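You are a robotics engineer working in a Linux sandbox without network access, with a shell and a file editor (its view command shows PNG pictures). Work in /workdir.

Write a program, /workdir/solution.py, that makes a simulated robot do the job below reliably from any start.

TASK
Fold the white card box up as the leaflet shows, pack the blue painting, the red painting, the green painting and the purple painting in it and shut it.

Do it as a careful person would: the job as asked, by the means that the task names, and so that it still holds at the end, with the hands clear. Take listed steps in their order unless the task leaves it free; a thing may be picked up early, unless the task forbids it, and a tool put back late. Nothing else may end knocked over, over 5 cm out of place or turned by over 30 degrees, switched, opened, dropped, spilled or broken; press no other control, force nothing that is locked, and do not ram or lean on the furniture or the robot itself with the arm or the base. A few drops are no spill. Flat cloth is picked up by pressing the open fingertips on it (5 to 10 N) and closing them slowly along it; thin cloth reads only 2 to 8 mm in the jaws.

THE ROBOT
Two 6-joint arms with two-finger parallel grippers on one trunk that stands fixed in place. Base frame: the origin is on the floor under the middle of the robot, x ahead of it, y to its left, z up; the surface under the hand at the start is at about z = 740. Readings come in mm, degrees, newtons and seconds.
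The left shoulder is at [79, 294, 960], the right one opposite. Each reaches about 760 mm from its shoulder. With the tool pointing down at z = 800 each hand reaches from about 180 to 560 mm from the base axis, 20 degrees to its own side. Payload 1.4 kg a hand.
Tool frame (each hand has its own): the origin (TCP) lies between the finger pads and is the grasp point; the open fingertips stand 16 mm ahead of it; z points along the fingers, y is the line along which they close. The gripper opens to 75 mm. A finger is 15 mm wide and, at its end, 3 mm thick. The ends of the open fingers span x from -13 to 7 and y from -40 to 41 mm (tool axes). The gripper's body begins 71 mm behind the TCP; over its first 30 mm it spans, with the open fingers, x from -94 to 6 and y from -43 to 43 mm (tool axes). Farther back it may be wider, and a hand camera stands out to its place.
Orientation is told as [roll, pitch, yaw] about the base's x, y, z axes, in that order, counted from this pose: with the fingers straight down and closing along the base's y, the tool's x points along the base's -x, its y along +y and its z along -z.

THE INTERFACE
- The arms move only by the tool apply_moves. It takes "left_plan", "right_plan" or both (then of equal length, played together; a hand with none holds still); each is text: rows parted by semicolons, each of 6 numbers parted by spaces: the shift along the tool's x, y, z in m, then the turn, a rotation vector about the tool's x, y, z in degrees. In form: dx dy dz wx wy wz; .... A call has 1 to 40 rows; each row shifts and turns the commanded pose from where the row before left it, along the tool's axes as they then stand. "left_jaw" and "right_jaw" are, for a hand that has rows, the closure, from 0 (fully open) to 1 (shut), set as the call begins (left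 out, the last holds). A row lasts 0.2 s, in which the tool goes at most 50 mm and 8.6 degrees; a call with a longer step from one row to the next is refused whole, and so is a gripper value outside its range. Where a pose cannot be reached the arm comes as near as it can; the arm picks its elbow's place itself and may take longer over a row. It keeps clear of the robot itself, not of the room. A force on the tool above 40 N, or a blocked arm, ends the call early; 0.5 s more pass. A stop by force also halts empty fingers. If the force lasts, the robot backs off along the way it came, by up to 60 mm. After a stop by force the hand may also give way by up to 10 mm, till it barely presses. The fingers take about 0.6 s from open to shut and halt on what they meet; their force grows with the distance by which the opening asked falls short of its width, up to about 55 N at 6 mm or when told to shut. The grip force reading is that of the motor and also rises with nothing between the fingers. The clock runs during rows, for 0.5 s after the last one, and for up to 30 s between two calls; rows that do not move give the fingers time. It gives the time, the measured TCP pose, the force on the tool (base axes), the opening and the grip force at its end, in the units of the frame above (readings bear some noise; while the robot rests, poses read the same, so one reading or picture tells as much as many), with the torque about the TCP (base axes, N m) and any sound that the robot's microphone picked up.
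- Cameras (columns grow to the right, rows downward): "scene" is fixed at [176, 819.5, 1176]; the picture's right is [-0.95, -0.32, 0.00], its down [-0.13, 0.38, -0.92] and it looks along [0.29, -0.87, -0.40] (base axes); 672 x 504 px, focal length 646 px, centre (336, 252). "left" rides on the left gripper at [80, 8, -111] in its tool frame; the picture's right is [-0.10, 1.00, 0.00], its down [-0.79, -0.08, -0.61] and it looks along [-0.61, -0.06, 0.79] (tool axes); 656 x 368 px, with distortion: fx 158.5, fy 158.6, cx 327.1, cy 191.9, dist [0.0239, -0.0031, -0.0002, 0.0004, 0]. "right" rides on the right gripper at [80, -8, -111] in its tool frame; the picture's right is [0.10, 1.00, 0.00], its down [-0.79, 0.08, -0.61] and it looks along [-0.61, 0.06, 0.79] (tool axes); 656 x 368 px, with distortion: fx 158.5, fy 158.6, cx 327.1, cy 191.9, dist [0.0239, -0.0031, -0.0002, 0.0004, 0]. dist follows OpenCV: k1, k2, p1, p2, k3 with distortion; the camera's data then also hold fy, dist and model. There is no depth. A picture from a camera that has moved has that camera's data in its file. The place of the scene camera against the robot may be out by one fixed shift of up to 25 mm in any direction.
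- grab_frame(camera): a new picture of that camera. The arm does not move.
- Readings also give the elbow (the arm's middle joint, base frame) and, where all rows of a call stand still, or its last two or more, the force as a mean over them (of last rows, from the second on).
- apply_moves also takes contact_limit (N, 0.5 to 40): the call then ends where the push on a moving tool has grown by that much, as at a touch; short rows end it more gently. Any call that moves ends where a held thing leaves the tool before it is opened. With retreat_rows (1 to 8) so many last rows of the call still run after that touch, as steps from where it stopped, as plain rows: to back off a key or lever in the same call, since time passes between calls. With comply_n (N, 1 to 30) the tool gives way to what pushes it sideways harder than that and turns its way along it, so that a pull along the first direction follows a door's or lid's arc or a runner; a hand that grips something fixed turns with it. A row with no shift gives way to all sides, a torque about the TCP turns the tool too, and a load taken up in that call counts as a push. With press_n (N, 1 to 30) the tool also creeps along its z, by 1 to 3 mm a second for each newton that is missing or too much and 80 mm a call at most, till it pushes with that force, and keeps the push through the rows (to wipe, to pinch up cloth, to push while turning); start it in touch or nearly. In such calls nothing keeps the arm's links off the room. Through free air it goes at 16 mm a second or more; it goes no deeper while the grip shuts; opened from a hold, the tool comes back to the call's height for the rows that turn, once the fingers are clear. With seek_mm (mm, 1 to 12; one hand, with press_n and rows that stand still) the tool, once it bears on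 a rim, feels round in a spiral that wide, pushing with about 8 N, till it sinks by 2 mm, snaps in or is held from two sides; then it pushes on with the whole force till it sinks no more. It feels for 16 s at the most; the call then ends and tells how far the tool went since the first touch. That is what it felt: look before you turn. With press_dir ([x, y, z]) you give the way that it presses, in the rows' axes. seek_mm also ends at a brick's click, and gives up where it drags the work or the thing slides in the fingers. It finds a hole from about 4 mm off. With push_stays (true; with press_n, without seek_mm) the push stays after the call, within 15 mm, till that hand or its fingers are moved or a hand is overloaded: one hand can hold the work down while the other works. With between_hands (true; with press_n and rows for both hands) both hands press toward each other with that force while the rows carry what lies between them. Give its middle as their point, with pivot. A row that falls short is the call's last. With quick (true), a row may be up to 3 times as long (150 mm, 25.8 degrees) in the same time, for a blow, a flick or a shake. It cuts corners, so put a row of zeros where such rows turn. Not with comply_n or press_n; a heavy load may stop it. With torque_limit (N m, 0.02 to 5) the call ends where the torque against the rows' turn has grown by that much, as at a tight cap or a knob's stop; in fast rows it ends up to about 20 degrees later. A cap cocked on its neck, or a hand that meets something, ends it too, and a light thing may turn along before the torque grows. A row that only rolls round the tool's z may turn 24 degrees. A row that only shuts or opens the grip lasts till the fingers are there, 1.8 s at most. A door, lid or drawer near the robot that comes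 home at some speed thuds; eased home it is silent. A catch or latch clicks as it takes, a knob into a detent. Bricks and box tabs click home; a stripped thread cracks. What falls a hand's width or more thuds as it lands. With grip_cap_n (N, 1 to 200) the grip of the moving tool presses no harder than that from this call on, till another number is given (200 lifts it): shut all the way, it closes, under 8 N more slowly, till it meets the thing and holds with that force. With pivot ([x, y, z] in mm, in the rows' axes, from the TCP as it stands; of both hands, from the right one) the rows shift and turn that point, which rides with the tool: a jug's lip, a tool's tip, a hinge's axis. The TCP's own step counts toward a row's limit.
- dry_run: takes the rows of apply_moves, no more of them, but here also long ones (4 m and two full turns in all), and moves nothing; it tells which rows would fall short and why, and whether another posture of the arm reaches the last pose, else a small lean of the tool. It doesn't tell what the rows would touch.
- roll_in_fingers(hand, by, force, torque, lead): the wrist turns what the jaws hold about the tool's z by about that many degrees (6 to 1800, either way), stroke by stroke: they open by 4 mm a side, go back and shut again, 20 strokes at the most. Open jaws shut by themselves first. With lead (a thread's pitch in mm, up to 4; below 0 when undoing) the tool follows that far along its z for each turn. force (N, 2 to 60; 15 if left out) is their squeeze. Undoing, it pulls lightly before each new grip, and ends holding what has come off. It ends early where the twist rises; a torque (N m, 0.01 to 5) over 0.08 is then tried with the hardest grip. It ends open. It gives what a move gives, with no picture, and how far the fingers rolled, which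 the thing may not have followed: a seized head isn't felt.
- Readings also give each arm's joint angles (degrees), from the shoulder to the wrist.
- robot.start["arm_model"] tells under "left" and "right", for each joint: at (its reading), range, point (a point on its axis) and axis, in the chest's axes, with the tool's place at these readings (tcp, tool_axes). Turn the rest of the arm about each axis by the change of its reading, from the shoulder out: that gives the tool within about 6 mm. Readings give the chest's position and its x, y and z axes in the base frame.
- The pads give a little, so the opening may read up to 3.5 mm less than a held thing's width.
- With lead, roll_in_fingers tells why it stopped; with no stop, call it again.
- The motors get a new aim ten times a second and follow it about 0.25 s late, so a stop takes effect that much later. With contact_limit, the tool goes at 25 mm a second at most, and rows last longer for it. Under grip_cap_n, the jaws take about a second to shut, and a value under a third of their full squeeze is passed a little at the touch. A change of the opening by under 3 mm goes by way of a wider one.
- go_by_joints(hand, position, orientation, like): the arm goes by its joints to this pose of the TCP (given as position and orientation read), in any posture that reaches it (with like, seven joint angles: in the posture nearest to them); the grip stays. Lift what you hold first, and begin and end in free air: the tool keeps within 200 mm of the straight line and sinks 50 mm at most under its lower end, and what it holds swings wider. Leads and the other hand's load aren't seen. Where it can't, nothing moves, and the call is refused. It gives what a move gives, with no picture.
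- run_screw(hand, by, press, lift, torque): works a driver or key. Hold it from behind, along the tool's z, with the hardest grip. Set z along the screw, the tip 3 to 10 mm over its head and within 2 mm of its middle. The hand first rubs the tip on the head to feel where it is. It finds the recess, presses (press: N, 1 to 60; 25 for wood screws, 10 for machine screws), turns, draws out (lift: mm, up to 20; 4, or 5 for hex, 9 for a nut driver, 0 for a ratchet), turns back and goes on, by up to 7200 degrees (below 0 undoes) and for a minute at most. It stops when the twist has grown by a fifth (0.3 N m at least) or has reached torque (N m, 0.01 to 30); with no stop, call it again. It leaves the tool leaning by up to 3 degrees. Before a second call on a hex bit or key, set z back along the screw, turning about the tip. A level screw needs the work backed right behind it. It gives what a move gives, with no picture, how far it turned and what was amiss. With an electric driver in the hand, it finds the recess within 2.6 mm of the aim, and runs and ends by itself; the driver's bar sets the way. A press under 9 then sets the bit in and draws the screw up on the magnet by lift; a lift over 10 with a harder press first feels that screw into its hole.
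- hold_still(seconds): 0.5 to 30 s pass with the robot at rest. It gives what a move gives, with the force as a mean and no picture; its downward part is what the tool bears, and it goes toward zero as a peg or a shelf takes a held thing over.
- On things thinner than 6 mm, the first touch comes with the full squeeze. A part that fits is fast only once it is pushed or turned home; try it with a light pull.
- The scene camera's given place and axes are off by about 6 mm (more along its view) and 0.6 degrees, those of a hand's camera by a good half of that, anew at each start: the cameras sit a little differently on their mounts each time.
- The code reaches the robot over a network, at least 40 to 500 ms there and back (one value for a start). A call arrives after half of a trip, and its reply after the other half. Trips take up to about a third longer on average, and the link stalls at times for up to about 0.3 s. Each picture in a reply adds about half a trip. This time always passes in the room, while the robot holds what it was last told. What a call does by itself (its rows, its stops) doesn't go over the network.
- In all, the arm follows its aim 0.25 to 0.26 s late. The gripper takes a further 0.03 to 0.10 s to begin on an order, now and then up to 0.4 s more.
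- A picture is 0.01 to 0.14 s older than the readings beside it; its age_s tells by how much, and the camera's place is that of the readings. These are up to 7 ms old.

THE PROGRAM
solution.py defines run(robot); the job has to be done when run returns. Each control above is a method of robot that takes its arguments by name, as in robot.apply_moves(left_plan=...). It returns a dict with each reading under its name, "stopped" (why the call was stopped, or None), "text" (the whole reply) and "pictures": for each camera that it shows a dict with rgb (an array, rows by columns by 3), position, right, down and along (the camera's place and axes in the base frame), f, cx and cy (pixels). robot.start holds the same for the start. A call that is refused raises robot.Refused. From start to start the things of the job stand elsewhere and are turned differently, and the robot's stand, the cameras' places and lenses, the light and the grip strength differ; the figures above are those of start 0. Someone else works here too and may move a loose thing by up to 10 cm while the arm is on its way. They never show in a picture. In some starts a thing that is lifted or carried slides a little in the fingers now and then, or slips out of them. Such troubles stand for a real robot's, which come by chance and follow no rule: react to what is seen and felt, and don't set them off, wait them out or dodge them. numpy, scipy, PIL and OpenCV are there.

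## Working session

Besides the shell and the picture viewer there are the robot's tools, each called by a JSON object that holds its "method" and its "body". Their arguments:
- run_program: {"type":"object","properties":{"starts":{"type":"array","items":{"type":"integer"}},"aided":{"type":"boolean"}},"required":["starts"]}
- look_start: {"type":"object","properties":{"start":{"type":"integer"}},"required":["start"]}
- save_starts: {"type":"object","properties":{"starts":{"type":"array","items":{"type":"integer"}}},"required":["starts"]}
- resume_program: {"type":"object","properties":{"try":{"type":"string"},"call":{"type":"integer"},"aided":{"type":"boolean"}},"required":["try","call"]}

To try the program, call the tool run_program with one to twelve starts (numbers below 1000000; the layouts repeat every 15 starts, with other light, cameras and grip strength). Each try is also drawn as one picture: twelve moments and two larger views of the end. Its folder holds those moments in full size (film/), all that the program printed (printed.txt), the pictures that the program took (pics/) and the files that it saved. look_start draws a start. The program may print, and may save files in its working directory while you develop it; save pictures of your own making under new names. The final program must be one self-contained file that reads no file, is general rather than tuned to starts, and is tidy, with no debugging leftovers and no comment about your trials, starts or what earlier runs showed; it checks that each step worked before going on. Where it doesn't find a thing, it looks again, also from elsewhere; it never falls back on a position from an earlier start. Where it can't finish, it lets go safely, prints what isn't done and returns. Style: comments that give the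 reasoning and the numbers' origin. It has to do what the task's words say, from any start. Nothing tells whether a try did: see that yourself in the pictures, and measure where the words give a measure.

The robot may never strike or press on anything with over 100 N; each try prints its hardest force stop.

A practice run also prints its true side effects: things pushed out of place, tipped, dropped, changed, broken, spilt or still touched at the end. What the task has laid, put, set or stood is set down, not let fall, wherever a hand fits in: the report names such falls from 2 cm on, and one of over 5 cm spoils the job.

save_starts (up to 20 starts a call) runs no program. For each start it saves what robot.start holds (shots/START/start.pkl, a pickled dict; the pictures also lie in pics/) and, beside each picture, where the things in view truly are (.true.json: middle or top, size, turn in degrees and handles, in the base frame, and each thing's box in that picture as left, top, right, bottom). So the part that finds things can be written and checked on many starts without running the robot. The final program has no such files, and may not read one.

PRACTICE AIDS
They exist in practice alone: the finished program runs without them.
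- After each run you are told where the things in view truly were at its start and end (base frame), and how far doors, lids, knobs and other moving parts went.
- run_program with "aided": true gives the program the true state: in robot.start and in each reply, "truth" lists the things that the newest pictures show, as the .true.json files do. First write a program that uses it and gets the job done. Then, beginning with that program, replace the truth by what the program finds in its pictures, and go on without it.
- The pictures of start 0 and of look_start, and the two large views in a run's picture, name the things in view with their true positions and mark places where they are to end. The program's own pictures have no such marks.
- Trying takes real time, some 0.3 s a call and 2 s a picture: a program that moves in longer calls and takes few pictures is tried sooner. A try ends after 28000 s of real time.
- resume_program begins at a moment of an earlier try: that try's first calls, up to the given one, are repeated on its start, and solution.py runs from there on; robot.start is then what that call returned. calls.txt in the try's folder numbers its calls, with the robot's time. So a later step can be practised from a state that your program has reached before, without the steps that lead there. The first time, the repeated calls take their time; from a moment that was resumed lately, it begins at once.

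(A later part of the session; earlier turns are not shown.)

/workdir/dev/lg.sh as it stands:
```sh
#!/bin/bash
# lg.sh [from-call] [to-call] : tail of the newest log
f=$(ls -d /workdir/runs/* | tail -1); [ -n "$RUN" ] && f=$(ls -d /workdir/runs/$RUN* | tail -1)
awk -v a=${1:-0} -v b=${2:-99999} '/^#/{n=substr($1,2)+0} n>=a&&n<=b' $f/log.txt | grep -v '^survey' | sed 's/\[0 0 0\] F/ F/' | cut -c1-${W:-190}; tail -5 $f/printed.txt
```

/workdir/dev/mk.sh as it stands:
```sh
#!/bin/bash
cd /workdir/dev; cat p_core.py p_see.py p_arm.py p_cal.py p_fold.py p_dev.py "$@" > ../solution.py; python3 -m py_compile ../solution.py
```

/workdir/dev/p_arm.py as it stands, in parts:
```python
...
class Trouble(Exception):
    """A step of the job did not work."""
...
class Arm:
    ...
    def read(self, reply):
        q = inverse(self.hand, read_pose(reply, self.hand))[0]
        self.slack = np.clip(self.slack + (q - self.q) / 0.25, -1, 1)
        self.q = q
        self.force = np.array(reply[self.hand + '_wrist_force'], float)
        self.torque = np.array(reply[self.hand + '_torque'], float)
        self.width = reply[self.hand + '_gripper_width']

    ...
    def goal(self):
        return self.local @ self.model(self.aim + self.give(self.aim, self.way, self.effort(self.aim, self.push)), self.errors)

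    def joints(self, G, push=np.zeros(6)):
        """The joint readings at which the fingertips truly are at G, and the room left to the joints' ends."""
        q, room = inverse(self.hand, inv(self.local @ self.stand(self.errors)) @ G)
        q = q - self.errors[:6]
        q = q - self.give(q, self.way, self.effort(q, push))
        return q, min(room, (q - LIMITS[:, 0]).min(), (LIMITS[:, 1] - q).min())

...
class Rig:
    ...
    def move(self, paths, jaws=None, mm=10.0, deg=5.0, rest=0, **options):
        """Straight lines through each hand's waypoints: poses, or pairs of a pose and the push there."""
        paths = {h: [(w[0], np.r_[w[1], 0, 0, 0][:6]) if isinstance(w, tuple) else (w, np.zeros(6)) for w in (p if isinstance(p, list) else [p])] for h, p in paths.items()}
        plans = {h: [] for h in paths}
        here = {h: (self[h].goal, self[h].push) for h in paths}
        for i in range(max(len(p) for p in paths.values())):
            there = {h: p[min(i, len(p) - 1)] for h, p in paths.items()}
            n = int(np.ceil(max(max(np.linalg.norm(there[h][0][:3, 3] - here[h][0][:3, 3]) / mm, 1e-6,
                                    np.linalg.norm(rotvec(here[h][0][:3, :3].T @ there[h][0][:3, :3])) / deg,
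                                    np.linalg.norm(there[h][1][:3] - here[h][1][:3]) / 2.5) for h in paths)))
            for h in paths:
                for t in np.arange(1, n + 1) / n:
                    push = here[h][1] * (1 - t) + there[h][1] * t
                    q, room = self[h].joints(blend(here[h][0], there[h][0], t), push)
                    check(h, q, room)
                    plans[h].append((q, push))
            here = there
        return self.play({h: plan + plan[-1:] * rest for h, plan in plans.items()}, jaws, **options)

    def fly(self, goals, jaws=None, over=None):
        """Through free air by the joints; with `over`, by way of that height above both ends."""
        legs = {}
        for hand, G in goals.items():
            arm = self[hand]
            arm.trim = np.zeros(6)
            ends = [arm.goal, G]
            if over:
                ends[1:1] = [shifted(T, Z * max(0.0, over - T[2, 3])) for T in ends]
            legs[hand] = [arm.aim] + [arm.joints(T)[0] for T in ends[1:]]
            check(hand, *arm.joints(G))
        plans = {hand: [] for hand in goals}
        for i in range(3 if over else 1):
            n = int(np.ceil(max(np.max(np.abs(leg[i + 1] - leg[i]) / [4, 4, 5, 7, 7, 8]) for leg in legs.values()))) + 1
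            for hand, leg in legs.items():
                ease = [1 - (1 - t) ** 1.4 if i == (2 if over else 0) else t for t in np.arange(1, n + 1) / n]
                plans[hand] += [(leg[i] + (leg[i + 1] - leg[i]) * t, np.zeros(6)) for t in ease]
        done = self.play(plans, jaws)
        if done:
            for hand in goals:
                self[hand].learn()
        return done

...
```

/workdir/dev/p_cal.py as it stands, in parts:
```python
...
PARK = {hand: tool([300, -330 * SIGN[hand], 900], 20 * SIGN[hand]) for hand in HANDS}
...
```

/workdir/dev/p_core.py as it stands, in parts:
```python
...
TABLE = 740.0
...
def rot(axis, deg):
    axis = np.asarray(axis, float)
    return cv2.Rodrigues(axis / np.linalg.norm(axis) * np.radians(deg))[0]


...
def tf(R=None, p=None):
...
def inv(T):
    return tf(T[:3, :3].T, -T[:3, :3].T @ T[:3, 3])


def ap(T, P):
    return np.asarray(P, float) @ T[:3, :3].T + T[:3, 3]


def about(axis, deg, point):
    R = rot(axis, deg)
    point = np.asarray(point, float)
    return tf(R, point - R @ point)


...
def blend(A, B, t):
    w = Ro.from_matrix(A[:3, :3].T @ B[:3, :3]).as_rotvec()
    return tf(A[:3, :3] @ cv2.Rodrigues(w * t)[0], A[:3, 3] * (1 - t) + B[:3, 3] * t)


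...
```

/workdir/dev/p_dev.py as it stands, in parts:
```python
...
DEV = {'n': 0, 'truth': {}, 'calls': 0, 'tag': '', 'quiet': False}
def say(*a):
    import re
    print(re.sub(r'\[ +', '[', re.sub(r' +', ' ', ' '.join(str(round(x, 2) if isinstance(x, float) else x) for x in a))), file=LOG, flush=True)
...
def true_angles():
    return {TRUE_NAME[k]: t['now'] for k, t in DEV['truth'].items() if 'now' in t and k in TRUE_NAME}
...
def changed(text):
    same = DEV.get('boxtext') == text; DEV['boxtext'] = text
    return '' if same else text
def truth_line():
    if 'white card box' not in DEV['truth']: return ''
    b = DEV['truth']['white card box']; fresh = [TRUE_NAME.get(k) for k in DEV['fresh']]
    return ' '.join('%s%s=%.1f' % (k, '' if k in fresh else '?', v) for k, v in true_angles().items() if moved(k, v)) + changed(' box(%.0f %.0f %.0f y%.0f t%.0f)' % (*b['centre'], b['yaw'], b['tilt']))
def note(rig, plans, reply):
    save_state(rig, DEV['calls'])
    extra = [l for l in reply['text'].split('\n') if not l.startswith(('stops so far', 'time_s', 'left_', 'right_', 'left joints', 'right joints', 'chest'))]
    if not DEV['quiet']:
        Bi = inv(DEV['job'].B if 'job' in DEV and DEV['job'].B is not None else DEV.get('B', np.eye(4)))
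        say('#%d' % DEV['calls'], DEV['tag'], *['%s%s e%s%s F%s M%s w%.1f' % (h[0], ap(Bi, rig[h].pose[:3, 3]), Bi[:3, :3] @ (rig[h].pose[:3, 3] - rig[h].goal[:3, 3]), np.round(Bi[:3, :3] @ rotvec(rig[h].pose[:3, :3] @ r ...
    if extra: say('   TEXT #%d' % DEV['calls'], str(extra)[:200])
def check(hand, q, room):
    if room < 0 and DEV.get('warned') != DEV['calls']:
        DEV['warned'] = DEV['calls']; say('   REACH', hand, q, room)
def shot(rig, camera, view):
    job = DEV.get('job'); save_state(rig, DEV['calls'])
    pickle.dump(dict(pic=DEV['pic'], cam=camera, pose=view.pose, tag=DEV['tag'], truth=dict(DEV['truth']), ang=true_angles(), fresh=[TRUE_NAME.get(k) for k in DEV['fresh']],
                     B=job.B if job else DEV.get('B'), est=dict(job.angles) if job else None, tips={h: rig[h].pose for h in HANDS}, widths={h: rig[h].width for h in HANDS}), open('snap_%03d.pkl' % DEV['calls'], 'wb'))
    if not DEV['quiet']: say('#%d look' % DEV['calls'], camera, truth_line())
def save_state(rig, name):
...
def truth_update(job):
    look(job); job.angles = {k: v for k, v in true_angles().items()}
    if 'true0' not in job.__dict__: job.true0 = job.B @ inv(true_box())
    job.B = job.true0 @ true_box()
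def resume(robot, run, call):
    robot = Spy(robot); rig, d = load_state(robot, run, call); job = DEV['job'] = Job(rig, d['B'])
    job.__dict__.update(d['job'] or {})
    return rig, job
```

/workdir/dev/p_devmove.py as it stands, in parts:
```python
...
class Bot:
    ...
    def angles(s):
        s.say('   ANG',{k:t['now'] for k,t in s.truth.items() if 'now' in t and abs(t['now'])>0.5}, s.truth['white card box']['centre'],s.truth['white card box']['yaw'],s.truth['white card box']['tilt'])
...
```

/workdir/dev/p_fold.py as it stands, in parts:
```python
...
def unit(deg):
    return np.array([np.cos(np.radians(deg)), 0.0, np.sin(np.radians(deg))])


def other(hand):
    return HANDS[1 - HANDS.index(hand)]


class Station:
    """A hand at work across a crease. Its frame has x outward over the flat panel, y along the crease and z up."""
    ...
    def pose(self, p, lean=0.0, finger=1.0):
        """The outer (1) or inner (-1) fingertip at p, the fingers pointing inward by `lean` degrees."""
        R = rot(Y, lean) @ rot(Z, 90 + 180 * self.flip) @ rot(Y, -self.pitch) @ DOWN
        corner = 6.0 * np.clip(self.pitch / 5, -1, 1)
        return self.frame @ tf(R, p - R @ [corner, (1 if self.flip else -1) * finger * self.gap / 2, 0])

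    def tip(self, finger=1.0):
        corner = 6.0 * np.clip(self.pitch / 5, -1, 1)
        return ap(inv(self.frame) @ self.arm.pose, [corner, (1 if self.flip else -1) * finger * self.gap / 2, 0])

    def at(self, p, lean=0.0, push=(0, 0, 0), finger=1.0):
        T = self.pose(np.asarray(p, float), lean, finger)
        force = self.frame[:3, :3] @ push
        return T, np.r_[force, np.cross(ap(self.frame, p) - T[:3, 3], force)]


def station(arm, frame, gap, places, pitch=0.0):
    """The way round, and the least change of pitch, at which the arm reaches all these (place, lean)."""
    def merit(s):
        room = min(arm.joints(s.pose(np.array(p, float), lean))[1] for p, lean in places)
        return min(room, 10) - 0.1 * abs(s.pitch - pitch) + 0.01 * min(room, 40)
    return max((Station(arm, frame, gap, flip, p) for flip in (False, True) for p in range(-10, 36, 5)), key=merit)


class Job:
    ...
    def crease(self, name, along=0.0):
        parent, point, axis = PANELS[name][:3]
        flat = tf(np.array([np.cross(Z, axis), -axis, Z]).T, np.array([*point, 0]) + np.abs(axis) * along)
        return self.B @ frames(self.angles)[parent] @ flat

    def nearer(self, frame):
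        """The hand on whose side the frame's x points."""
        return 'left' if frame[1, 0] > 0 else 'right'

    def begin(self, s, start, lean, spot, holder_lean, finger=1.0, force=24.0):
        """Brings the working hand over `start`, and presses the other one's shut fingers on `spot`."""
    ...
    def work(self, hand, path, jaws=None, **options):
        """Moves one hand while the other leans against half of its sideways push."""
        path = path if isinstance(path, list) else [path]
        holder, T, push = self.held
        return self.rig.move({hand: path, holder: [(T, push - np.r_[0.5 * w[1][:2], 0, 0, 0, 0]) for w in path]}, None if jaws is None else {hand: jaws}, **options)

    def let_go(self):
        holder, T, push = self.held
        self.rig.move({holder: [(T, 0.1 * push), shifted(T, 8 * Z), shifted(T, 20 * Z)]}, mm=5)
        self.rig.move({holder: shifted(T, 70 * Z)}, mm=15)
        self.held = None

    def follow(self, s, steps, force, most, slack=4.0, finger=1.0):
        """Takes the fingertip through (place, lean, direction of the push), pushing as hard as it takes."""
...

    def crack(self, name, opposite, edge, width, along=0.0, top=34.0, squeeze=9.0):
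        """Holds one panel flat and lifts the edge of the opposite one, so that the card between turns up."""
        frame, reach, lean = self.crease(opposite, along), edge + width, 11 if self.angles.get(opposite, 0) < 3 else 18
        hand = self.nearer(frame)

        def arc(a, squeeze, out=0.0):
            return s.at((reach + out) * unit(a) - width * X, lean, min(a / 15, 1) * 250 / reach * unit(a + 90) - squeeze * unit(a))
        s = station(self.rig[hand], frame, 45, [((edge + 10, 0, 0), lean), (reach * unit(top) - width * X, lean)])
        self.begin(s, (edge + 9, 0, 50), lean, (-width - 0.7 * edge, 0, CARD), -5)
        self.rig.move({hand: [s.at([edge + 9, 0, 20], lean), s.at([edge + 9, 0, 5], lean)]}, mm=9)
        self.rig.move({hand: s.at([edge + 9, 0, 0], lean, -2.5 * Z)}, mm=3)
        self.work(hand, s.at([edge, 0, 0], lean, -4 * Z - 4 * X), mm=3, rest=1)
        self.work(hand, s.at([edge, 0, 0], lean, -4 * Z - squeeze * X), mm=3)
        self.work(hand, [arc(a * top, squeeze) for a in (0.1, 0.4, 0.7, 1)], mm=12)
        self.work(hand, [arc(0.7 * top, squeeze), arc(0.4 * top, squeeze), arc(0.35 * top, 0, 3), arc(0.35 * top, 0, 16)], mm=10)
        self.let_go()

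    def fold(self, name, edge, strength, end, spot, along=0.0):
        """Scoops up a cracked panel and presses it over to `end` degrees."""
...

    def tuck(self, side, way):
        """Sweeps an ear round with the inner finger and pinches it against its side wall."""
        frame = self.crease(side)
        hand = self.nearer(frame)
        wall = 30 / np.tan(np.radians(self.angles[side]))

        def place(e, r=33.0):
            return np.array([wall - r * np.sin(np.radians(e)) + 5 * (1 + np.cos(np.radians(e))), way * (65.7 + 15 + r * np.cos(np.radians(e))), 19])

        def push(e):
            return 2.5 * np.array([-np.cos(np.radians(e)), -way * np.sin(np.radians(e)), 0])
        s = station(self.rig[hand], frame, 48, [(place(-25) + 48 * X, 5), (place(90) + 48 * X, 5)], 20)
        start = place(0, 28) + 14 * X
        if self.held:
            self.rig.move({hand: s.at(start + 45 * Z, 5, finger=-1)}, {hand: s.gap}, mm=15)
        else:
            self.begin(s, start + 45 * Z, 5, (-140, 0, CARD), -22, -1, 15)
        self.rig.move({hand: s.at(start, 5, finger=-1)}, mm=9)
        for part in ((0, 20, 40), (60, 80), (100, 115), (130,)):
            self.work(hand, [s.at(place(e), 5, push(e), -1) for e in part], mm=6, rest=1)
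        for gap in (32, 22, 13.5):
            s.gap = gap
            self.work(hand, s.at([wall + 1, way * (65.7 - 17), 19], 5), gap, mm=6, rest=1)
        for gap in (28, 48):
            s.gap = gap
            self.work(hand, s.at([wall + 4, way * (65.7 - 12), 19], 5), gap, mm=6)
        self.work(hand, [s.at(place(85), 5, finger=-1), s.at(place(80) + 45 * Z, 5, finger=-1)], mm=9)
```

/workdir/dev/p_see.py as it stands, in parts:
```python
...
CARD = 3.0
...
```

```bash
cd /workdir/dev
python3 - <<'E'
s=open('p_arm.py').read()
s=s.replace("""                    check(h, q, room)
""","""                    check(h, q, room)
                    if room < -4:
                        raise Trouble('a place is out of the %s arm\\'s reach' % h)
""")
s=s.replace("""            check(hand, *arm.joints(G))
""","""            check(hand, *arm.joints(G))
            if arm.joints(G)[1] < -4:
                raise Trouble('a place is out of the %s arm\\'s reach' % hand)
""")
open('p_arm.py','w').write(s)

s=open('p_dev.py').read()
a=s.index("        say('#%d' % DEV['calls'], DEV['tag'], *["); b=s.index("    if extra:")
s=s[:a]+'''        R = Bi[:3, :3]; r0 = lambda v: np.round(v).astype(int); line = truth_line()
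        if line.strip() or not DEV.get('brief'):
            say('#%d' % DEV['calls'], DEV['tag'], *['%s%s e%s F%s w%.0f' % (h[0], r0(ap(Bi, rig[h].pose[:3, 3])), r0(R @ (rig[h].pose[:3, 3] - rig[h].goal[:3, 3])), r0(R @ rig[h].force), rig[h].width) for h in plans if not (DEV.get('job') and DEV['job'].held and DEV['job'].held[0] == h and len(plans) > 1)], line)
'''+s[b:]
s=s.replace("""    if not DEV['quiet']: say('#%d look' % DEV['calls'], camera, truth_line())""","""    line = truth_line()
    if not DEV['quiet'] and (line.strip() or not DEV.get('brief')): say('#%d look' % DEV['calls'], camera, line)""")
s=s.replace("""    same = DEV.get('boxtext') == text; DEV['boxtext'] = text
    return '' if same else text""","""    b = DEV['truth']['white card box']; v = np.r_[b['centre'], b['yaw'], b['tilt']]
    if np.abs(v - DEV.get('boxv', 0)).max() < 1.9: return ''
    DEV['boxv'] = v; return text""")
open('p_dev.py','w').write(s)

s=open('p_fold.py').read()
s=s.replace("top=34.0, squeeze=9.0","top=34.0, squeeze=12.0")
s=s.replace("""        self.work(hand, [arc(a * top, squeeze) for a in (0.1, 0.4, 0.7, 1)], mm=12)
        self.work(hand, [arc(0.7 * top, squeeze), arc(0.4 * top, squeeze), arc(0.35 * top, 0, 3), arc(0.35 * top, 0, 16)], mm=10)
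        self.let_go()
""","""        reached = 0.0
        for a, pace in ((0.06, 3), (0.35, 7), (0.7, 8), (0.85, 8), (1, 8)):
            self.work(hand, arc(a * top, squeeze), mm=pace)
            x, _, z = s.tip() + width * X
            if np.hypot(x, z) < reach - 18:
                self.work(hand, s.at((x - width, 0, z + 15), lean), mm=10)
                break
            reached = np.degrees(np.arctan2(z, x))
        else:
            self.work(hand, [arc(0.7 * top, squeeze), arc(0.4 * top, squeeze), arc(0.35 * top, 0, 3), arc(0.35 * top, 0, 16)], mm=10)
        self.let_go()
        say('crack', name, reached)
        return reached
""")
a=s.index("    def tuck(self")
s=s[:a]+'''    def tuck(self, side, way):
        """Sweeps an ear round with the inner finger and pinches it against its side wall."""
        frame = self.crease(side)
        hand = self.nearer(frame)
        length = 56 if way * frame[:3, 1] @ self.B[:3, 1] < 0 else 51
        wall, r = 38 / np.tan(np.radians(self.angles[side])), length - 11

        def place(e, u=0.0):
            return np.array([u - r * np.sin(np.radians(e)) + 5 * (1 + np.cos(np.radians(e))), way * (65.7 + 12 + r * np.cos(np.radians(e))), 19])

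        def push(e):
            return 1.3 * np.array([-np.cos(np.radians(e)), -way * np.sin(np.radians(e)), 0])
        s = station(self.rig[hand], frame, 50, [(place(0) + 75 * X, 5), (place(90) + 50 * X, 5)], 20)
        start = place(0, wall + 10)
        if self.held:
            self.rig.move({hand: s.at(start + 45 * Z, 5, finger=-1)}, {hand: s.gap}, mm=15)
        else:
            self.begin(s, start + 45 * Z, 5, (-140, 0, CARD), -22, -1, 15)
        self.rig.move({hand: s.at(start, 5, finger=-1)}, mm=9)
        for part in ((0, 20, 40), (55, 70), (85, 100)):
            self.work(hand, [s.at(place(e, 2), 5, push(e), -1) for e in part], mm=6, rest=1)
        for e, gap in ((120, 42), (138, 32), (152, 22), (165, 14)):
            s.gap = gap
            self.work(hand, s.at([3, place(e)[1], 17], 5, push(e) * Y), gap, mm=6, rest=1)
        self.work(hand, s.at([3, place(165)[1], 65], 5), mm=8)
'''
open('p_fold.py','w').write(s)
E
cat > e17.py <<'E'

def run(robot):
    rig,job=resume(robot,12,31); truth_update(job); DEV['brief']=True
    mock=DEV.get('mock')
    for name,opp in (('sideR','sideL'),('sideL','sideR'))*3:
        if job.angles[name]<5:
            DEV['tag']='crack'+name[-1]; job.crack(name,opp,43.1,183); truth_update(job)
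    for name in ('sideR','sideL'):
        DEV['tag']=name; job.fold(name,43.1,4.8,148,-140); job.let_go(); truth_update(job)
    for name in ('sideL','sideR'):
        if mock: job.angles.update(sideR=80,sideL=80)
        assert job.angles[name]>60
        for way in (1,-1):
            DEV['tag']='ear%s%d'%(name[-1],way); job.tuck(name,way)
        job.let_go(); truth_update(job)
E
./mk.sh e17.py; python3 mock.py 13
```

```text
174 lines
```

{"method": "resume_program", "body": {"try": "012_start13", "call": 31, "aided": true}}

```text
start 13: the program ran to its end; ended at 294 s after 140 calls; force stops 0; side effects: none; picture: runs/022_start13/film.png
truly, at the start (base frame, mm): white card box middle [405.0, -11.0, 741.0], turned -105.0 degrees; blue painting middle [413.0, 195.0, 748.0], turned -118.0 degrees; white card box inside top [407.0, -11.0, 743.0], turned -105.0 degrees; red painting middle [397.0, -276.0, 748.0], turned 41.0 degrees; green painting middle [638.0, 208.0, 748.0], turned 61.0 degrees; purple painting middle [588.0, -276.0, 748.0], turned 140.0 degrees; white card box left front ear middle [345.0, 122.0, 741.0], turned to -0.0 degrees (shut 90.0, open 0.0); white card box wall top middle [294.0, 19.0, 741.0], turned to -0.0 degrees (shut 90.0, open 0.0); white card box inner wall middle [270.0, 25.0, 741.0], turned to 0.0 degrees (shut 90.0, open 0.0); white card box front wall middle [318.0, 12.0, 741.0], turned to -0.0 degrees (shut 90.0, open 0.0); white card box left side middle [435.0, 98.0, 741.0], turned to 0.0 degrees (shut 90.0, open 0.0); white card box right front ear middle [287.0, -96.0, 741.0], turned to -0.0 degrees (shut 90.0, open 0.0); white card box right side middle [376.0, -120.0, 741.0],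 turned to 0.0 degrees (shut 90.0, open 0.0); white card box left back ear middle [522.0, 75.0, 741.0], turned to 0.0 degrees (shut 90.0, open 0.0); white card box right back ear middle [463.0, -143.0, 741.0], turned to 0.0 degrees (shut 90.0, open 0.0); white card box back wall middle [493.0, -34.0, 741.0], turned to -0.0 degrees (shut 90.0, open 0.0)
truly, at the end (base frame, mm): white card box middle [406.0, -12.0, 741.0], turned -105.0 degrees; blue painting middle [413.0, 195.0, 748.0], turned -118.0 degrees; white card box inside top [407.0, -12.0, 743.0], turned -105.0 degrees; red painting middle [397.0, -276.0, 748.0], turned 41.0 degrees; green painting middle [638.0, 208.0, 748.0], turned 61.0 degrees; purple painting middle [588.0, -276.0, 748.0], turned 140.0 degrees; white card box left side middle [430.0, 80.0, 763.0], turned to 81.4 degrees (shut 90.0, open 0.0); white card box right side middle [382.0, -103.0, 763.0], turned to 81.2 degrees (shut 90.0, open 0.0); white card box left front ear middle [360.0, 71.0, 767.0], turned to 91.3 degrees (shut 90.0, open 0.0); white card box right front ear middle [292.0, -80.0, 763.0], turned to -0.9 degrees (shut 90.0, open 0.0); white card box left back ear middle [517.0, 57.0, 763.0], turned to -0.3 degrees (shut 90.0, open 0.0); white card box right back ear middle [453.0, -97.0, 766.0], turned to 86.4 degrees (shut 90.0, open 0.0); white card box front wall middle [318.0, 12.0, 742.0], turned to 0.2 degrees (shut 90.0, open 0.0); white card box back wall middle [494.0, -35.0, 742.0], turned to 0.1 degrees (shut 90.0, open 0.0); white card box wall top middle [294.0, 18.0, 742.0], turned to -0.0 degrees (shut 90.0, open 0.0); white card box inner wall middle [270.0, 24.0, 742.0], turned to -0.0 degrees (shut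 90.0, open 0.0)
truly, parts that move: white card box left front ear turns from 90 (shut) to 0 (open) degrees: -0 at the start, -15.4 to 167.5 on the way, 91.3 at the end; white card box wall top turns from 90 (shut) to 0 (open) degrees: -0 at the start, -0 to -0 on the way, -0 at the end; white card box inner wall turns from 90 (shut) to 0 (open) degrees: 0 at the start, 0 to 0 on the way, -0 at the end; white card box front wall turns from 90 (shut) to 0 (open) degrees: -0 at the start, -0 to 1 on the way, 0.2 at the end; white card box left side turns from 90 (shut) to 0 (open) degrees: 0 at the start, -0.1 to 141.8 on the way, 81.4 at the end; white card box right front ear turns from 90 (shut) to 0 (open) degrees: -0 at the start, -14.7 to 0.5 on the way, -0.9 at the end; white card box right side turns from 90 (shut) to 0 (open) degrees: 0 at the start, -0.2 to 141.4 on the way, 81.2 at the end; white card box left back ear turns from 90 (shut) to 0 (open) degrees: 0 at the start, -15.4 to 0.4 on the way, -0.3 at the end
```

```bash
cd /workdir/dev; ./lg.sh
```

```text
#32 look scene box(405 -11 741 y-105 t0)
#41 crackR l[-110 -2 9] e[3 -2 -4] F[-11 -1 -2] w46 box(405 -11 743 y-105 t1)
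#42 crackR l[-105 -3 49] e[2 -3 -2] F[-10 0 0] w46 sideL=3.4 sideR=10.4 back=2.9 wingR=1.1 box(405 -13 759 y-105 t11)
#43 crackR l[-33 -3 98] e[61 -3 2] F[0 0 -2] w45 sideL=0.6 sideR=-0.1 back=0.0 box(406 -11 741 y-105 t0)
crack sideR 11.53
#56 crackL r[112 -1 11] e[0 -1 -1] F[11 1 -1] w46 sideL=1.8 box(406 -11 745 y-105 t2)
#57 crackL r[108 -1 49] e[1 -1 -2] F[11 -2 1] w46 sideL=10.6 sideR=3.4 back=2.9 box(406 -9 759 y-105 t11)
#58 crackL r[35 11 111] e[-58 11 15] F[0 0 0] w45 sideL=1.4 sideR=0.2 back=-0.0 wingL=1.3 box(406 -11 744 y-105 t2)
#60 crackL l[-122 -1 23] e[0 -1 0] F[0 1 -2] w0 sideL=2.8 box(405 -11 741 y-105 t0)
crack sideL 11.44
#71 crackR l[-109 -2 11] e[3 -2 -1] F[-11 -2 -1] w46 sideL=7.0 box(405 -11 743 y-105 t1)
#72 crackR l[-104 -2 49] e[3 -2 -2] F[-11 0 0] w46 sideL=13.0 sideR=9.1 back=2.5 box(405 -12 757 y-105 t9)
#73 crackR l[-90 -2 92] e[3 -2 -4] F[-10 -1 4] w46 sideL=17.1 sideR=19.7 back=5.2 wingR=2.1 box(404 -17 773 y-105 t20)
#74 crackR l[-70 -1 112] e[14 -1 -1] F[-8 0 3] w46 sideL=15.4 sideR=29.3 back=7.8 wingR=4.0 box(402 -23 788 y-105 t30)
#75 crackR l[-59 -2 127] e[14 -2 -4] F[-7 -4 4] w46 sideR=34.0 back=9.5 box(401 -27 794 y-105 t35)
#76 crackR l[-120 -1 56] e[2 -1 2] F[0 2 0] w45 front=1.0 sideL=5.8 sideR=5.7 back=0.7 wingR=2.2 box(405 -12 751 y-105 t6)
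#77 crackR r[122 -1 23] e[0 0 1] F[0 0 0] w0 sideR=10.5 box(406 -11 741 y-105 t0)
crack sideR 35.26
#87 sideR r[81 -2 36] e[5 -2 3] F[4 -2 2] w30 sideR=85.2
#88 sideR r[67 -1 36] e[-2 -1 0] F[4 0 0] w30 sideR=107.5
#89 sideR r[61 -1 34] e[0 -1 -1] F[5 -2 2] w30 sideR=119.0
#90 sideR r[54 -1 29] e[0 -1 0] F[4 -1 2] w30 sideR=132.6
#91 sideR r[52 -1 28] e[4 -1 5] F[4 -1 5] w30 earR=-3.0 sideR=136.0 heelR=-3.0
#92 sideR r[52 -1 27] e[3 -1 4] F[4 -1 5] w30 earR=-6.3 sideR=137.6 heelR=-6.3
#93 sideR r[51 -2 26] e[3 -2 3] F[4 0 7] w30 earR=-10.0 sideR=139.3 heelR=-10.0
#94 sideR r[51 -2 26] e[2 -2 3] F[5 0 7] w30 earR=-12.3 sideR=140.3 heelR=-12.3
#95 sideR r[50 -2 26] e[2 -2 3] F[5 -1 7] w30 earR=-14.7 sideR=141.4 heelR=-14.7
#96 sideR r[93 -1 76] e[-1 0 1] F[0 0 -1] w30 earR=-1.0 sideR=81.1 heelR=-1.0
#107 sideL l[-91 -3 37] e[-14 -3 4] F[-5 -3 3] w30 sideL=70.1
#108 sideL l[-68 -2 36] e[1 -1 -1] F[-3 1 0] w30 sideL=104.9
#109 sideL l[-61 -2 33] e[0 -2 -1] F[-4 -2 1] w30 sideL=117.1
#110 sideL l[-53 -2 27] e[1 -2 -2] F[-3 -2 3] w30 sideL=134.4
#111 sideL l[-52 -2 26] e[-3 -2 4] F[-4 -3 5] w30 earL=-2.8 sideL=135.8 heelL=-2.7
#112 sideL l[-51 -2 26] e[-3 -2 3] F[-3 0 5] w30 earL=-4.9 sideL=136.9 heelL=-4.9
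#113 sideL l[-50 -1 25] e[-2 -2 2] F[-4 -2 7] w30 earL=-9.3 sideL=139.0 heelL=-9.3
#114 sideL l[-50 -1 25] e[-2 -1 2] F[-3 1 7] w30 earL=-11.0 heelL=-11.0
#115 sideL l[-49 -2 24] e[-1 -2 1] F[-3 2 9] w30 earL=-15.4 sideL=141.8 heelL=-15.4
#116 sideL l[-95 -1 73] e[-2 0 -2] F[0 0 -1] w30 earL=-2.3 sideL=81.2 heelL=-2.2
#125 earL1 l[-97 -107 18] e[2 -1 0] F[0 -3 0] w50 earL=39.0 sideL=92.5
#126 earL1 l[-81 -81 20] e[2 7 2] F[-1 -1 0] w50 earL=88.1 sideL=91.4
#127 earL1 l[-82 -74 21] e[-5 -9 2] F[-1 -6 5] w50 earL=99.6
#128 earL1 l[-80 -69 21] e[-6 -19 0] F[-3 -7 5] w42 earL=110.5
#129 earL1 l[-79 -64 21] e[0 -25 1] F[-1 -7 6] w32 earL=121.6 sideL=92.4
#130 earL1 l[-84 -39 18] e[0 -7 -2] F[-1 -3 1] w22 earL=154.4 sideL=85.7
#131 earL1 l[-89 -32 19] e[-1 -4 -1] F[-1 0 0] w13 earL=167.5 sideL=82.6
#132 earL1 l[-88 -27 68] e[0 1 1] F[1 1 0] w14 earL=91.5 sideL=81.4
#135 earL-1 l[-97 105 14] e[6 -9 -4] F[0 3 -1] w50 heelL=-0.3
#146 earR1 r[142 121 65] e[1 -1 0] F[1 0 1] w50 l[-50 0 66] e[-1 0 2] F[0 0 1] w0 wingR=1.3
#151 earR1 r[98 116 22] e[-5 1 3] F[1 -1 1] w50 sideR=86.8 heelR=31.1
#152 earR1 r[80 97 24] e[-7 0 5] F[-1 3 0] w50 heelR=64.1
#153 earR1 r[79 74 21] e[-5 -2 2] F[-2 3 -1] w50 heelR=98.4
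#154 earR1 r[73 61 21] e[-1 -2 0] F[0 1 0] w42 sideR=85.1 heelR=113.7
#155 earR1 r[79 53 21] e[1 -1 1] F[-1 2 -1] w32 sideR=84.1 heelR=131.0
#156 earR1 r[85 50 22] e[1 2 2] F[-1 3 -1] w22 heelR=146.3
#157 earR1 r[89 48 21] e[2 4 2] F[-2 3 0] w17 sideR=81.1 heelR=154.8
#158 earR1 r[89 46 68] e[1 2 0] F[0 0 -1] w14 heelR=86.5
 TEXT #160 ["right hand out of reach, approached as far as the arm can: row 5 (row 5: the arm would meet the robot's body; short by 8.0 mm and 0.0 degrees)"]
 TEXT #161 ["right hand out of reach, approached as far as the arm can: row 1 (row 1: the arm would meet the robot's body; short by 11.0 mm and 1.0 degrees)"]
 TEXT #162 ["right hand out of reach, approached as far as the arm can: row 1 (row 1: the arm would meet the robot's body; short by 9.0 mm and 0.0 degrees)"]
 TEXT #163 ["right hand out of reach, approached as far as the arm can: row 1 (row 1: the arm would meet the robot's body; short by 9.0 mm and 0.0 degrees)"]
 TEXT #164 ["right hand out of reach, approached as far as the arm can: row 1 (row 1: the arm would meet the robot's body; short by 9.0 mm and 0.0 degrees)"]
 TEXT #165 ["right hand out of reach, approached as far as the arm can: row 1 (row 1: the arm would meet the robot's body; short by 9.0 mm and 0.0 degrees)"]
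 TEXT #166 ["right hand out of reach, approached as far as the arm can: row 1 (row 1: the arm would meet the robot's body; short by 9.0 mm and 0.0 degrees)"]
 TEXT #167 ["right hand out of reach, approached as far as the arm can: row 1 (row 1: the arm would meet the robot's body; short by 9.0 mm and 0.0 degrees)", 'stopped in row 2 (left hand): t
```

```bash
cd /workdir/dev
cat > e18.py <<'E'

def run(robot):
    rig,job=resume(robot,12,31); truth_update(job); DEV['quiet']=True
    edge,width=43.1,183; reach=edge+width
    for opp in ('sideL','sideR'):
        frame=job.crease(opp); hand=job.nearer(frame)
        s=Station(rig[hand],frame,45,hand=='left')
        job.begin(s,(edge+9,0,50),8,(-width-30,0,CARD),-5)
        res={}
        for rep in range(4):
          for key,lean,fol,N,yaw in (('A',8,0,9,0),('B',8,1,9,0),('C',8,0,9,12),('D',8,0,6.5,0),('E',8,1,12,0)):
            def at(p,l,f=(0,0,0)):
                T,push=s.at(p,l,f); return about(Z,yaw,ap(frame,p))@T,push
            def arc(a,N,out=0): return at((reach+out)*unit(a)-width*X,lean-fol*a,min(a/15,1)*250/reach*unit(a+90)-N*unit(a))
            rig.move({hand:[at([edge+9,0,20],lean),at([edge+9,0,5],lean)]},mm=12)
            rig.move({hand:at([edge+9,0,0],lean,-2.5*Z)},mm=4)
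            job.work(hand,[at([edge,0,0],lean,-4*Z-4*X)]*2+[at([edge,0,0],lean,-4*Z-N*X)],mm=3)
            got=0
            for a,pace in ((2,3),(10,7),(17,8),(24,8)):
                job.work(hand,arc(a,N),mm=pace)
                x,_,z=s.tip()+width*X
                if np.hypot(x,z)<reach-18: break
                got=a
            else:
                job.work(hand,[arc(15,N),arc(6,N),arc(5,0,3),arc(5,0,16)],mm=12)
            res.setdefault(key,[]).append(got)
            job.work(hand,[at([60,0,45],lean),at([35,0,40],lean),at([35,0,3],lean,-5*Z),at([35,0,20],lean)],mm=14)
        say(hand,res)
        job.let_go(); truth_update(job)
E
./mk.sh e18.py; python3 mock.py 13
```

```text
374 lines
```

{"method": "resume_program", "body": {"try": "012_start13", "call": 31, "aided": true}}

```text
start 13: the program ran to its end; ended at 595 s after 312 calls; force stops 0; side effects: none; picture: runs/023_start13/film.png
truly, at the start (base frame, mm): white card box middle [405.0, -11.0, 741.0], turned -105.0 degrees; blue painting middle [413.0, 195.0, 748.0], turned -118.0 degrees; white card box inside top [407.0, -11.0, 743.0], turned -105.0 degrees; red painting middle [397.0, -276.0, 748.0], turned 41.0 degrees; green painting middle [638.0, 208.0, 748.0], turned 61.0 degrees; purple painting middle [588.0, -276.0, 748.0], turned 140.0 degrees; white card box left front ear middle [345.0, 122.0, 741.0], turned to -0.0 degrees (shut 90.0, open 0.0); white card box wall top middle [294.0, 19.0, 741.0], turned to -0.0 degrees (shut 90.0, open 0.0); white card box inner wall middle [270.0, 25.0, 741.0], turned to 0.0 degrees (shut 90.0, open 0.0); white card box front wall middle [318.0, 12.0, 741.0], turned to -0.0 degrees (shut 90.0, open 0.0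); white card box left side middle [435.0, 98.0, 741.0], turned to 0.0 degrees (shut 90.0, open 0.0); white card box right front ear middle [287.0, -96.0, 741.0], turned to -0.0 degrees (shut 90.0, open 0.0); white card box right side middle [376.0, -120.0, 741.0], turned to 0.0 degrees (shut 90.0, open 0.0); white card box left back ear middle [522.0, 75.0, 741.0], turned to 0.0 degrees (shut 90.0, open 0.0); white card box right back ear middle [463.0, -143.0, 741.0], turned to 0.0 degrees (shut 90.0, open 0.0); white card box back wall middle [493.0, -34.0, 741.0], turned to -0.0 degrees (shut 90.0, open 0.0)
truly, at the end (base frame, mm): white card box middle [406.0, -13.0, 741.0], turned -105.0 degrees; blue painting middle [413.0, 195.0, 748.0], turned -118.0 degrees; white card box inside top [408.0, -13.0, 743.0], turned -105.0 degrees; red painting middle [397.0, -276.0, 748.0], turned 41.0 degrees; green painting middle [638.0, 208.0, 748.0], turned 61.0 degrees; purple painting middle [588.0, -276.0, 748.0], turned 140.0 degrees; white card box right side middle [380.0, -113.0, 759.0], turned to 55.1 degrees (shut 90.0, open 0.0); white card box left side middle [435.0, 97.0, 743.0], turned to 4.5 degrees (shut 90.0, open 0.0); white card box right back ear middle [468.0, -136.0, 759.0], turned to 0.4 degrees (shut 90.0, open 0.0); white card box right front ear middle [291.0, -90.0, 759.0], turned to 0.4 degrees (shut 90.0, open 0.0); white card box left back ear middle [522.0, 74.0, 744.0], turned to 1.3 degrees (shut 90.0, open 0.0); white card box left front ear middle [345.0, 120.0, 744.0], turned to 1.3 degrees (shut 90.0, open 0.0); white card box back wall middle [494.0, -36.0, 741.0], turned to 0.0 degrees (shut 90.0, open 0.0); white card box front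 wall middle [319.0, 10.0, 742.0], turned to 0.8 degrees (shut 90.0, open 0.0); white card box wall top middle [295.0, 16.0, 742.0], turned to -0.0 degrees (shut 90.0, open 0.0); white card box inner wall middle [271.0, 23.0, 742.0], turned to -0.0 degrees (shut 90.0, open 0.0)
truly, parts that move: white card box left front ear turns from 90 (shut) to 0 (open) degrees: -0 at the start, -0 to 1.4 on the way, 1.3 at the end; white card box wall top turns from 90 (shut) to 0 (open) degrees: -0 at the start, -0 to -0 on the way, -0 at the end; white card box inner wall turns from 90 (shut) to 0 (open) degrees: 0 at the start, 0 to 0 on the way, -0 at the end; white card box front wall turns from 90 (shut) to 0 (open) degrees: -0 at the start, -0 to 1.3 on the way, 0.8 at the end; white card box left side turns from 90 (shut) to 0 (open) degrees: 0 at the start, -0.7 to 23.5 on the way, 4.5 at the end; white card box right front ear turns from 90 (shut) to 0 (open) degrees: -0 at the start, -0 to 0.6 on the way, 0.4 at the end; white card box right side turns from 90 (shut) to 0 (open) degrees: 0 at the start, -0.2 to 114.9 on the way, 55.1 at the end; white card box left back ear turns from 90 (shut) to 0 (open) degrees: 0 at the start, 0 to 1.4 on the way, 1.3 at the end
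```

```bash
cd /workdir/dev; ./lg.sh
```

```text
#32 look scene box(405 -11 741 y-105 t0)
left {'A': [24, 24, 24, 24], 'B': [24, 24, 24, 24], 'C': [24, 24, 24, 24], 'D': [24, 24, 24, 24], 'E': [24, 24, 24, 24]}
right {'A': [24, 0, 0, 0], 'B': [24, 0, 0, 0], 'C': [24, 0, 0, 0], 'D': [24, 0, 0, 0], 'E': [2, 0, 0, 0]}
```

```bash
cd /workdir/dev
python3 - <<'E'
s=open('p_fold.py').read()
s=s.replace("top=34.0, squeeze=12.0","top=33.0, squeeze=8.0").replace("11 if self.angles.get(opposite, 0) < 3 else 18","8")
s=s.replace("((0.06, 3), (0.35, 7), (0.7, 8), (0.85, 8), (1, 8))","((0.06, 3), (0.3, 7), (0.52, 8), (0.75, 8), (1, 8))")
a=s.index("    def tuck(self")
s=s[:a]+'''    def tuck(self, side, way):
        """Sweeps an ear round with the inner finger and pinches it against its side wall."""
        frame = self.crease(side)
        hand = self.nearer(frame)
        r = 45 if way * frame[:3, 1] @ self.B[:3, 1] < 0 else 41
        s = station(self.rig[hand], frame, 50, [((90, way * 120, 19), 5), ((0, way * 70, 19), 5)], 22)
        sloped = way * s.pose(np.zeros(3))[:3, 0] @ frame[:3, 1] > 0

        def place(e, u=2.0):
            z = np.interp(e, [30, 120], [13, 24]) if sloped else 17
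            lead = 12 * unit(s.pitch)[0] + (38 - z) * np.tan(np.radians(45 - s.pitch)) if sloped else 0
            return np.array([u - r * unit(e)[2] + 5 * (1 + unit(e)[0]), way * (65.7 + lead + r * unit(e)[0]), z])

        def push(e):
            return -1.3 * np.array([unit(e)[0], way * unit(e)[2], 0])
        start = place(0, 38 / np.tan(np.radians(self.angles[side])) + 10) - way * 4 * Y
        if self.held:
            self.rig.move({hand: s.at(start + 50 * Z, 5, finger=-1)}, {hand: s.gap}, mm=15)
        else:
            self.begin(s, start + 50 * Z, 5, (-140, 0, CARD), -22, -1, 15)
        self.rig.move({hand: s.at(start, 5, finger=-1)}, mm=9)
        for part in ((15, 40), (55, 70), (85, 100)):
            self.work(hand, [s.at(place(e), 5, push(e), -1) for e in part], mm=6, rest=1)
        for e, gap in ((120, 42), (138, 32), (152, 22), (165, 15)):
            s.gap = gap
            self.work(hand, s.at([4, *place(e)[1:]], 5, push(e) * Y), gap, mm=6, rest=1)
        self.work(hand, s.at([4, place(165)[1], 68], 5), mm=8)

    def take_wall(self, side, along=0.0, spot=None, turned=()):
        """Grips a side wall, with the other hand holding `spot` if one is given; returns the hand and its pose."""
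        frame = self.crease(side, along)
        hand, lean = self.nearer(frame), 6
        s = station(self.rig[hand], frame, 36, [((20, 0, 18), lean)])
        p = np.array([2 + s.gap / 2, 0, 18])
        if spot is None:
            self.rig.fly({hand: s.pose(p + 50 * Z, lean), other(hand): PARK[other(hand)]}, {hand: s.gap}, over=TABLE + 75)
        else:
            self.begin(s, p + 50 * Z, lean, ap(inv(frame) @ self.B, spot), -12)
        G = s.pose(p, lean)
        self.rig.move({hand: G}, mm=8)
        self.rig.move({hand: G}, {hand: 0}, rest=4, grip_cap_n=20)
        return hand, G

    def drop_wall(self, hand, G):
        self.rig.move({hand: G}, {hand: 30}, rest=1, grip_cap_n=200)
        self.rig.move({hand: G @ tf(None, -50 * Z)}, mm=12)

    def carry(self, side, target):
        hand, G = self.take_wall(side)
        path = [blend(self.B, target, t) @ inv(self.B) @ G for t in np.linspace(0, 1, 7)[1:]]
        self.rig.move({hand: path}, mm=8, deg=3)
        self.drop_wall(hand, path[-1])
        self.B = target

    def heave(self, name, spot, side, along, top=34.0):
        """Holds a panel flat at `spot` and turns the tray up about that panel's crease, by a side wall."""
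        frame = self.crease(name)
        hand, G = self.take_wall(side, along, spot)
        lever = np.linalg.norm(ap(inv(frame), G[:3, 3])[[0, 2]])

        def turned(a):
            M = frame @ about(Y, a, CARD / 2 * Z) @ inv(frame)
            return M @ G, M[:3, 2] * min(a / 15, 1) * (260 / lever + 0.4)
        self.work(hand, [turned(a * top) for a in (0.33, 0.67, 1)], mm=8, deg=3, rest=1)
        self.work(hand, [turned(a * top) for a in (0.67, 0.4)] + [(turned(0.3 * top)[0], np.zeros(3))], mm=8, deg=3)
        self.let_go()
        self.rig.move({hand: G}, mm=6, deg=3)
        self.drop_wall(hand, G)

    def raise_front(self, hand):
        frame, edge = self.crease('front'), 91.3
        s = station(self.rig[hand], frame, 30, [((edge + 9, 0, 0), 15), ((0, 0, 80), 5)])
        self.begin(s, (edge + 10, 0, 50), 15, (-90, 0, CARD), -22)
        self.rig.move({hand: [s.at([edge + 10, 0, 20], 15), s.at([edge + 10, 0, 3], 15)]}, mm=8)
        for part in ((8,), (18, 30), (42, 54), (66, 78), (90,)):
            self.work(hand, [s.at(edge * unit(a) - [2.5, 0, 10], np.interp(a, [50, 90], [15, 8]), min(a / 18, 1) * 2.6 * unit(a + 90) - np.interp(a, [30, 70], [3.5, 0]) * unit(a)) for a in part], mm=6, rest=1)
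        self.work(hand, [s.at([35, 0, 66], 8), s.at([75, 0, 60], 8), s.at([75, 0, 105], 8)], mm=10)

    def roll_front(self, hand):
        frame = self.crease('front')
        s = station(self.rig[hand], frame, 44, [((120, 0, 55), 12), ((4, 0, 12), 0)])
        self.rig.move({hand: s.at([85, 0, 105], 12, finger=-1)}, {hand: s.gap}, mm=12)
        self.rig.move({hand: s.at([85, 0, 56], 12, finger=-1)}, mm=12)
        self.work(hand, [s.at(91.3 * unit(a) + [6, 0, -13], 12, -2.5 * X, -1) for a in (50, 62, 75, 88)], mm=6, rest=1)
        top = np.array([0, 0, 44.7])
        steps = [(top + 34 * unit(a) - 2 * unit(a + 90) + 3 * X, np.interp(a, [100, 170], [12, 4]), unit(a + 90)) for a in (105, 122, 140, 158, 176)]
        force = self.follow(s, steps, 6, 14, 4, -1)
        steps = [(top - 6.5 * X + 28 * unit(a) - 1.5 * unit(a + 90), 0, unit(a + 90)) for a in (195, 210, 225)]
        force = self.follow(s, steps, force, 16, 3, -1)
        for gap, z in ((30, 18), (20, 14), (10, 12), (6, 12)):
            s.gap = gap
            self.work(hand, s.at([2, 0, z], 0, -force * Z * max(0, (gap - 10) / 40)), gap, mm=4, rest=1)
        s.gap = 24
        self.work(hand, s.at([9, 0, 12], 0), 24, mm=4, rest=1)
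        self.work(hand, s.at([9, 0, 90], 0), mm=8)
'''
open('p_fold.py','w').write(s)
E
cat > e19.py <<'E'

def run(robot):
    rig,job=resume(robot,22,119); truth_update(job); DEV['brief']=True
    mock=DEV.get('mock')
    def upd():
        B=job.B; truth_update(job)
        if mock: job.angles.update(sideR=80,sideL=80); job.B=B
    upd()
    DEV['tag']='carry'; job.carry('sideR',tf(rot(Z,-90),[425,0,TABLE])); upd()
    for name,ways in (('sideL',(-1,)),('sideR',(-1,1)),('sideL',(1,))):
        assert job.angles[name]>60
        for way in ways:
            DEV['tag']='ear%s%d'%(name[-1],way); job.tuck(name,way)
        job.let_go(); upd()
    if not mock: assert min(job.angles[k] for k in ('earL','earR','heelL','heelR'))>60
    DEV['tag']='heave'; job.heave('front',(-8,-95,CARD),'sideR',30); upd()
    if not mock: assert job.angles['front']>3
    DEV['tag']='raise'; job.raise_front('right'); DEV['brief']=False
    if not mock: assert true_angles()['front']>30
    DEV['tag']='roll'; job.roll_front('right'); job.let_go(); upd()
E
./mk.sh e19.py; python3 mock.py 13; sed -n '117,121p' ../runs/022_start13/calls.txt | cut -c1-150
```

```text
122 lines
 CLOSE hands 1 body-table 88 raise |  TEXT #201 ['']
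117 204.2 s apply_moves
118 205.6 s apply_moves
119 205.7 s grab_frame
120 210.0 s apply_moves
121 212.0 s apply_moves
```

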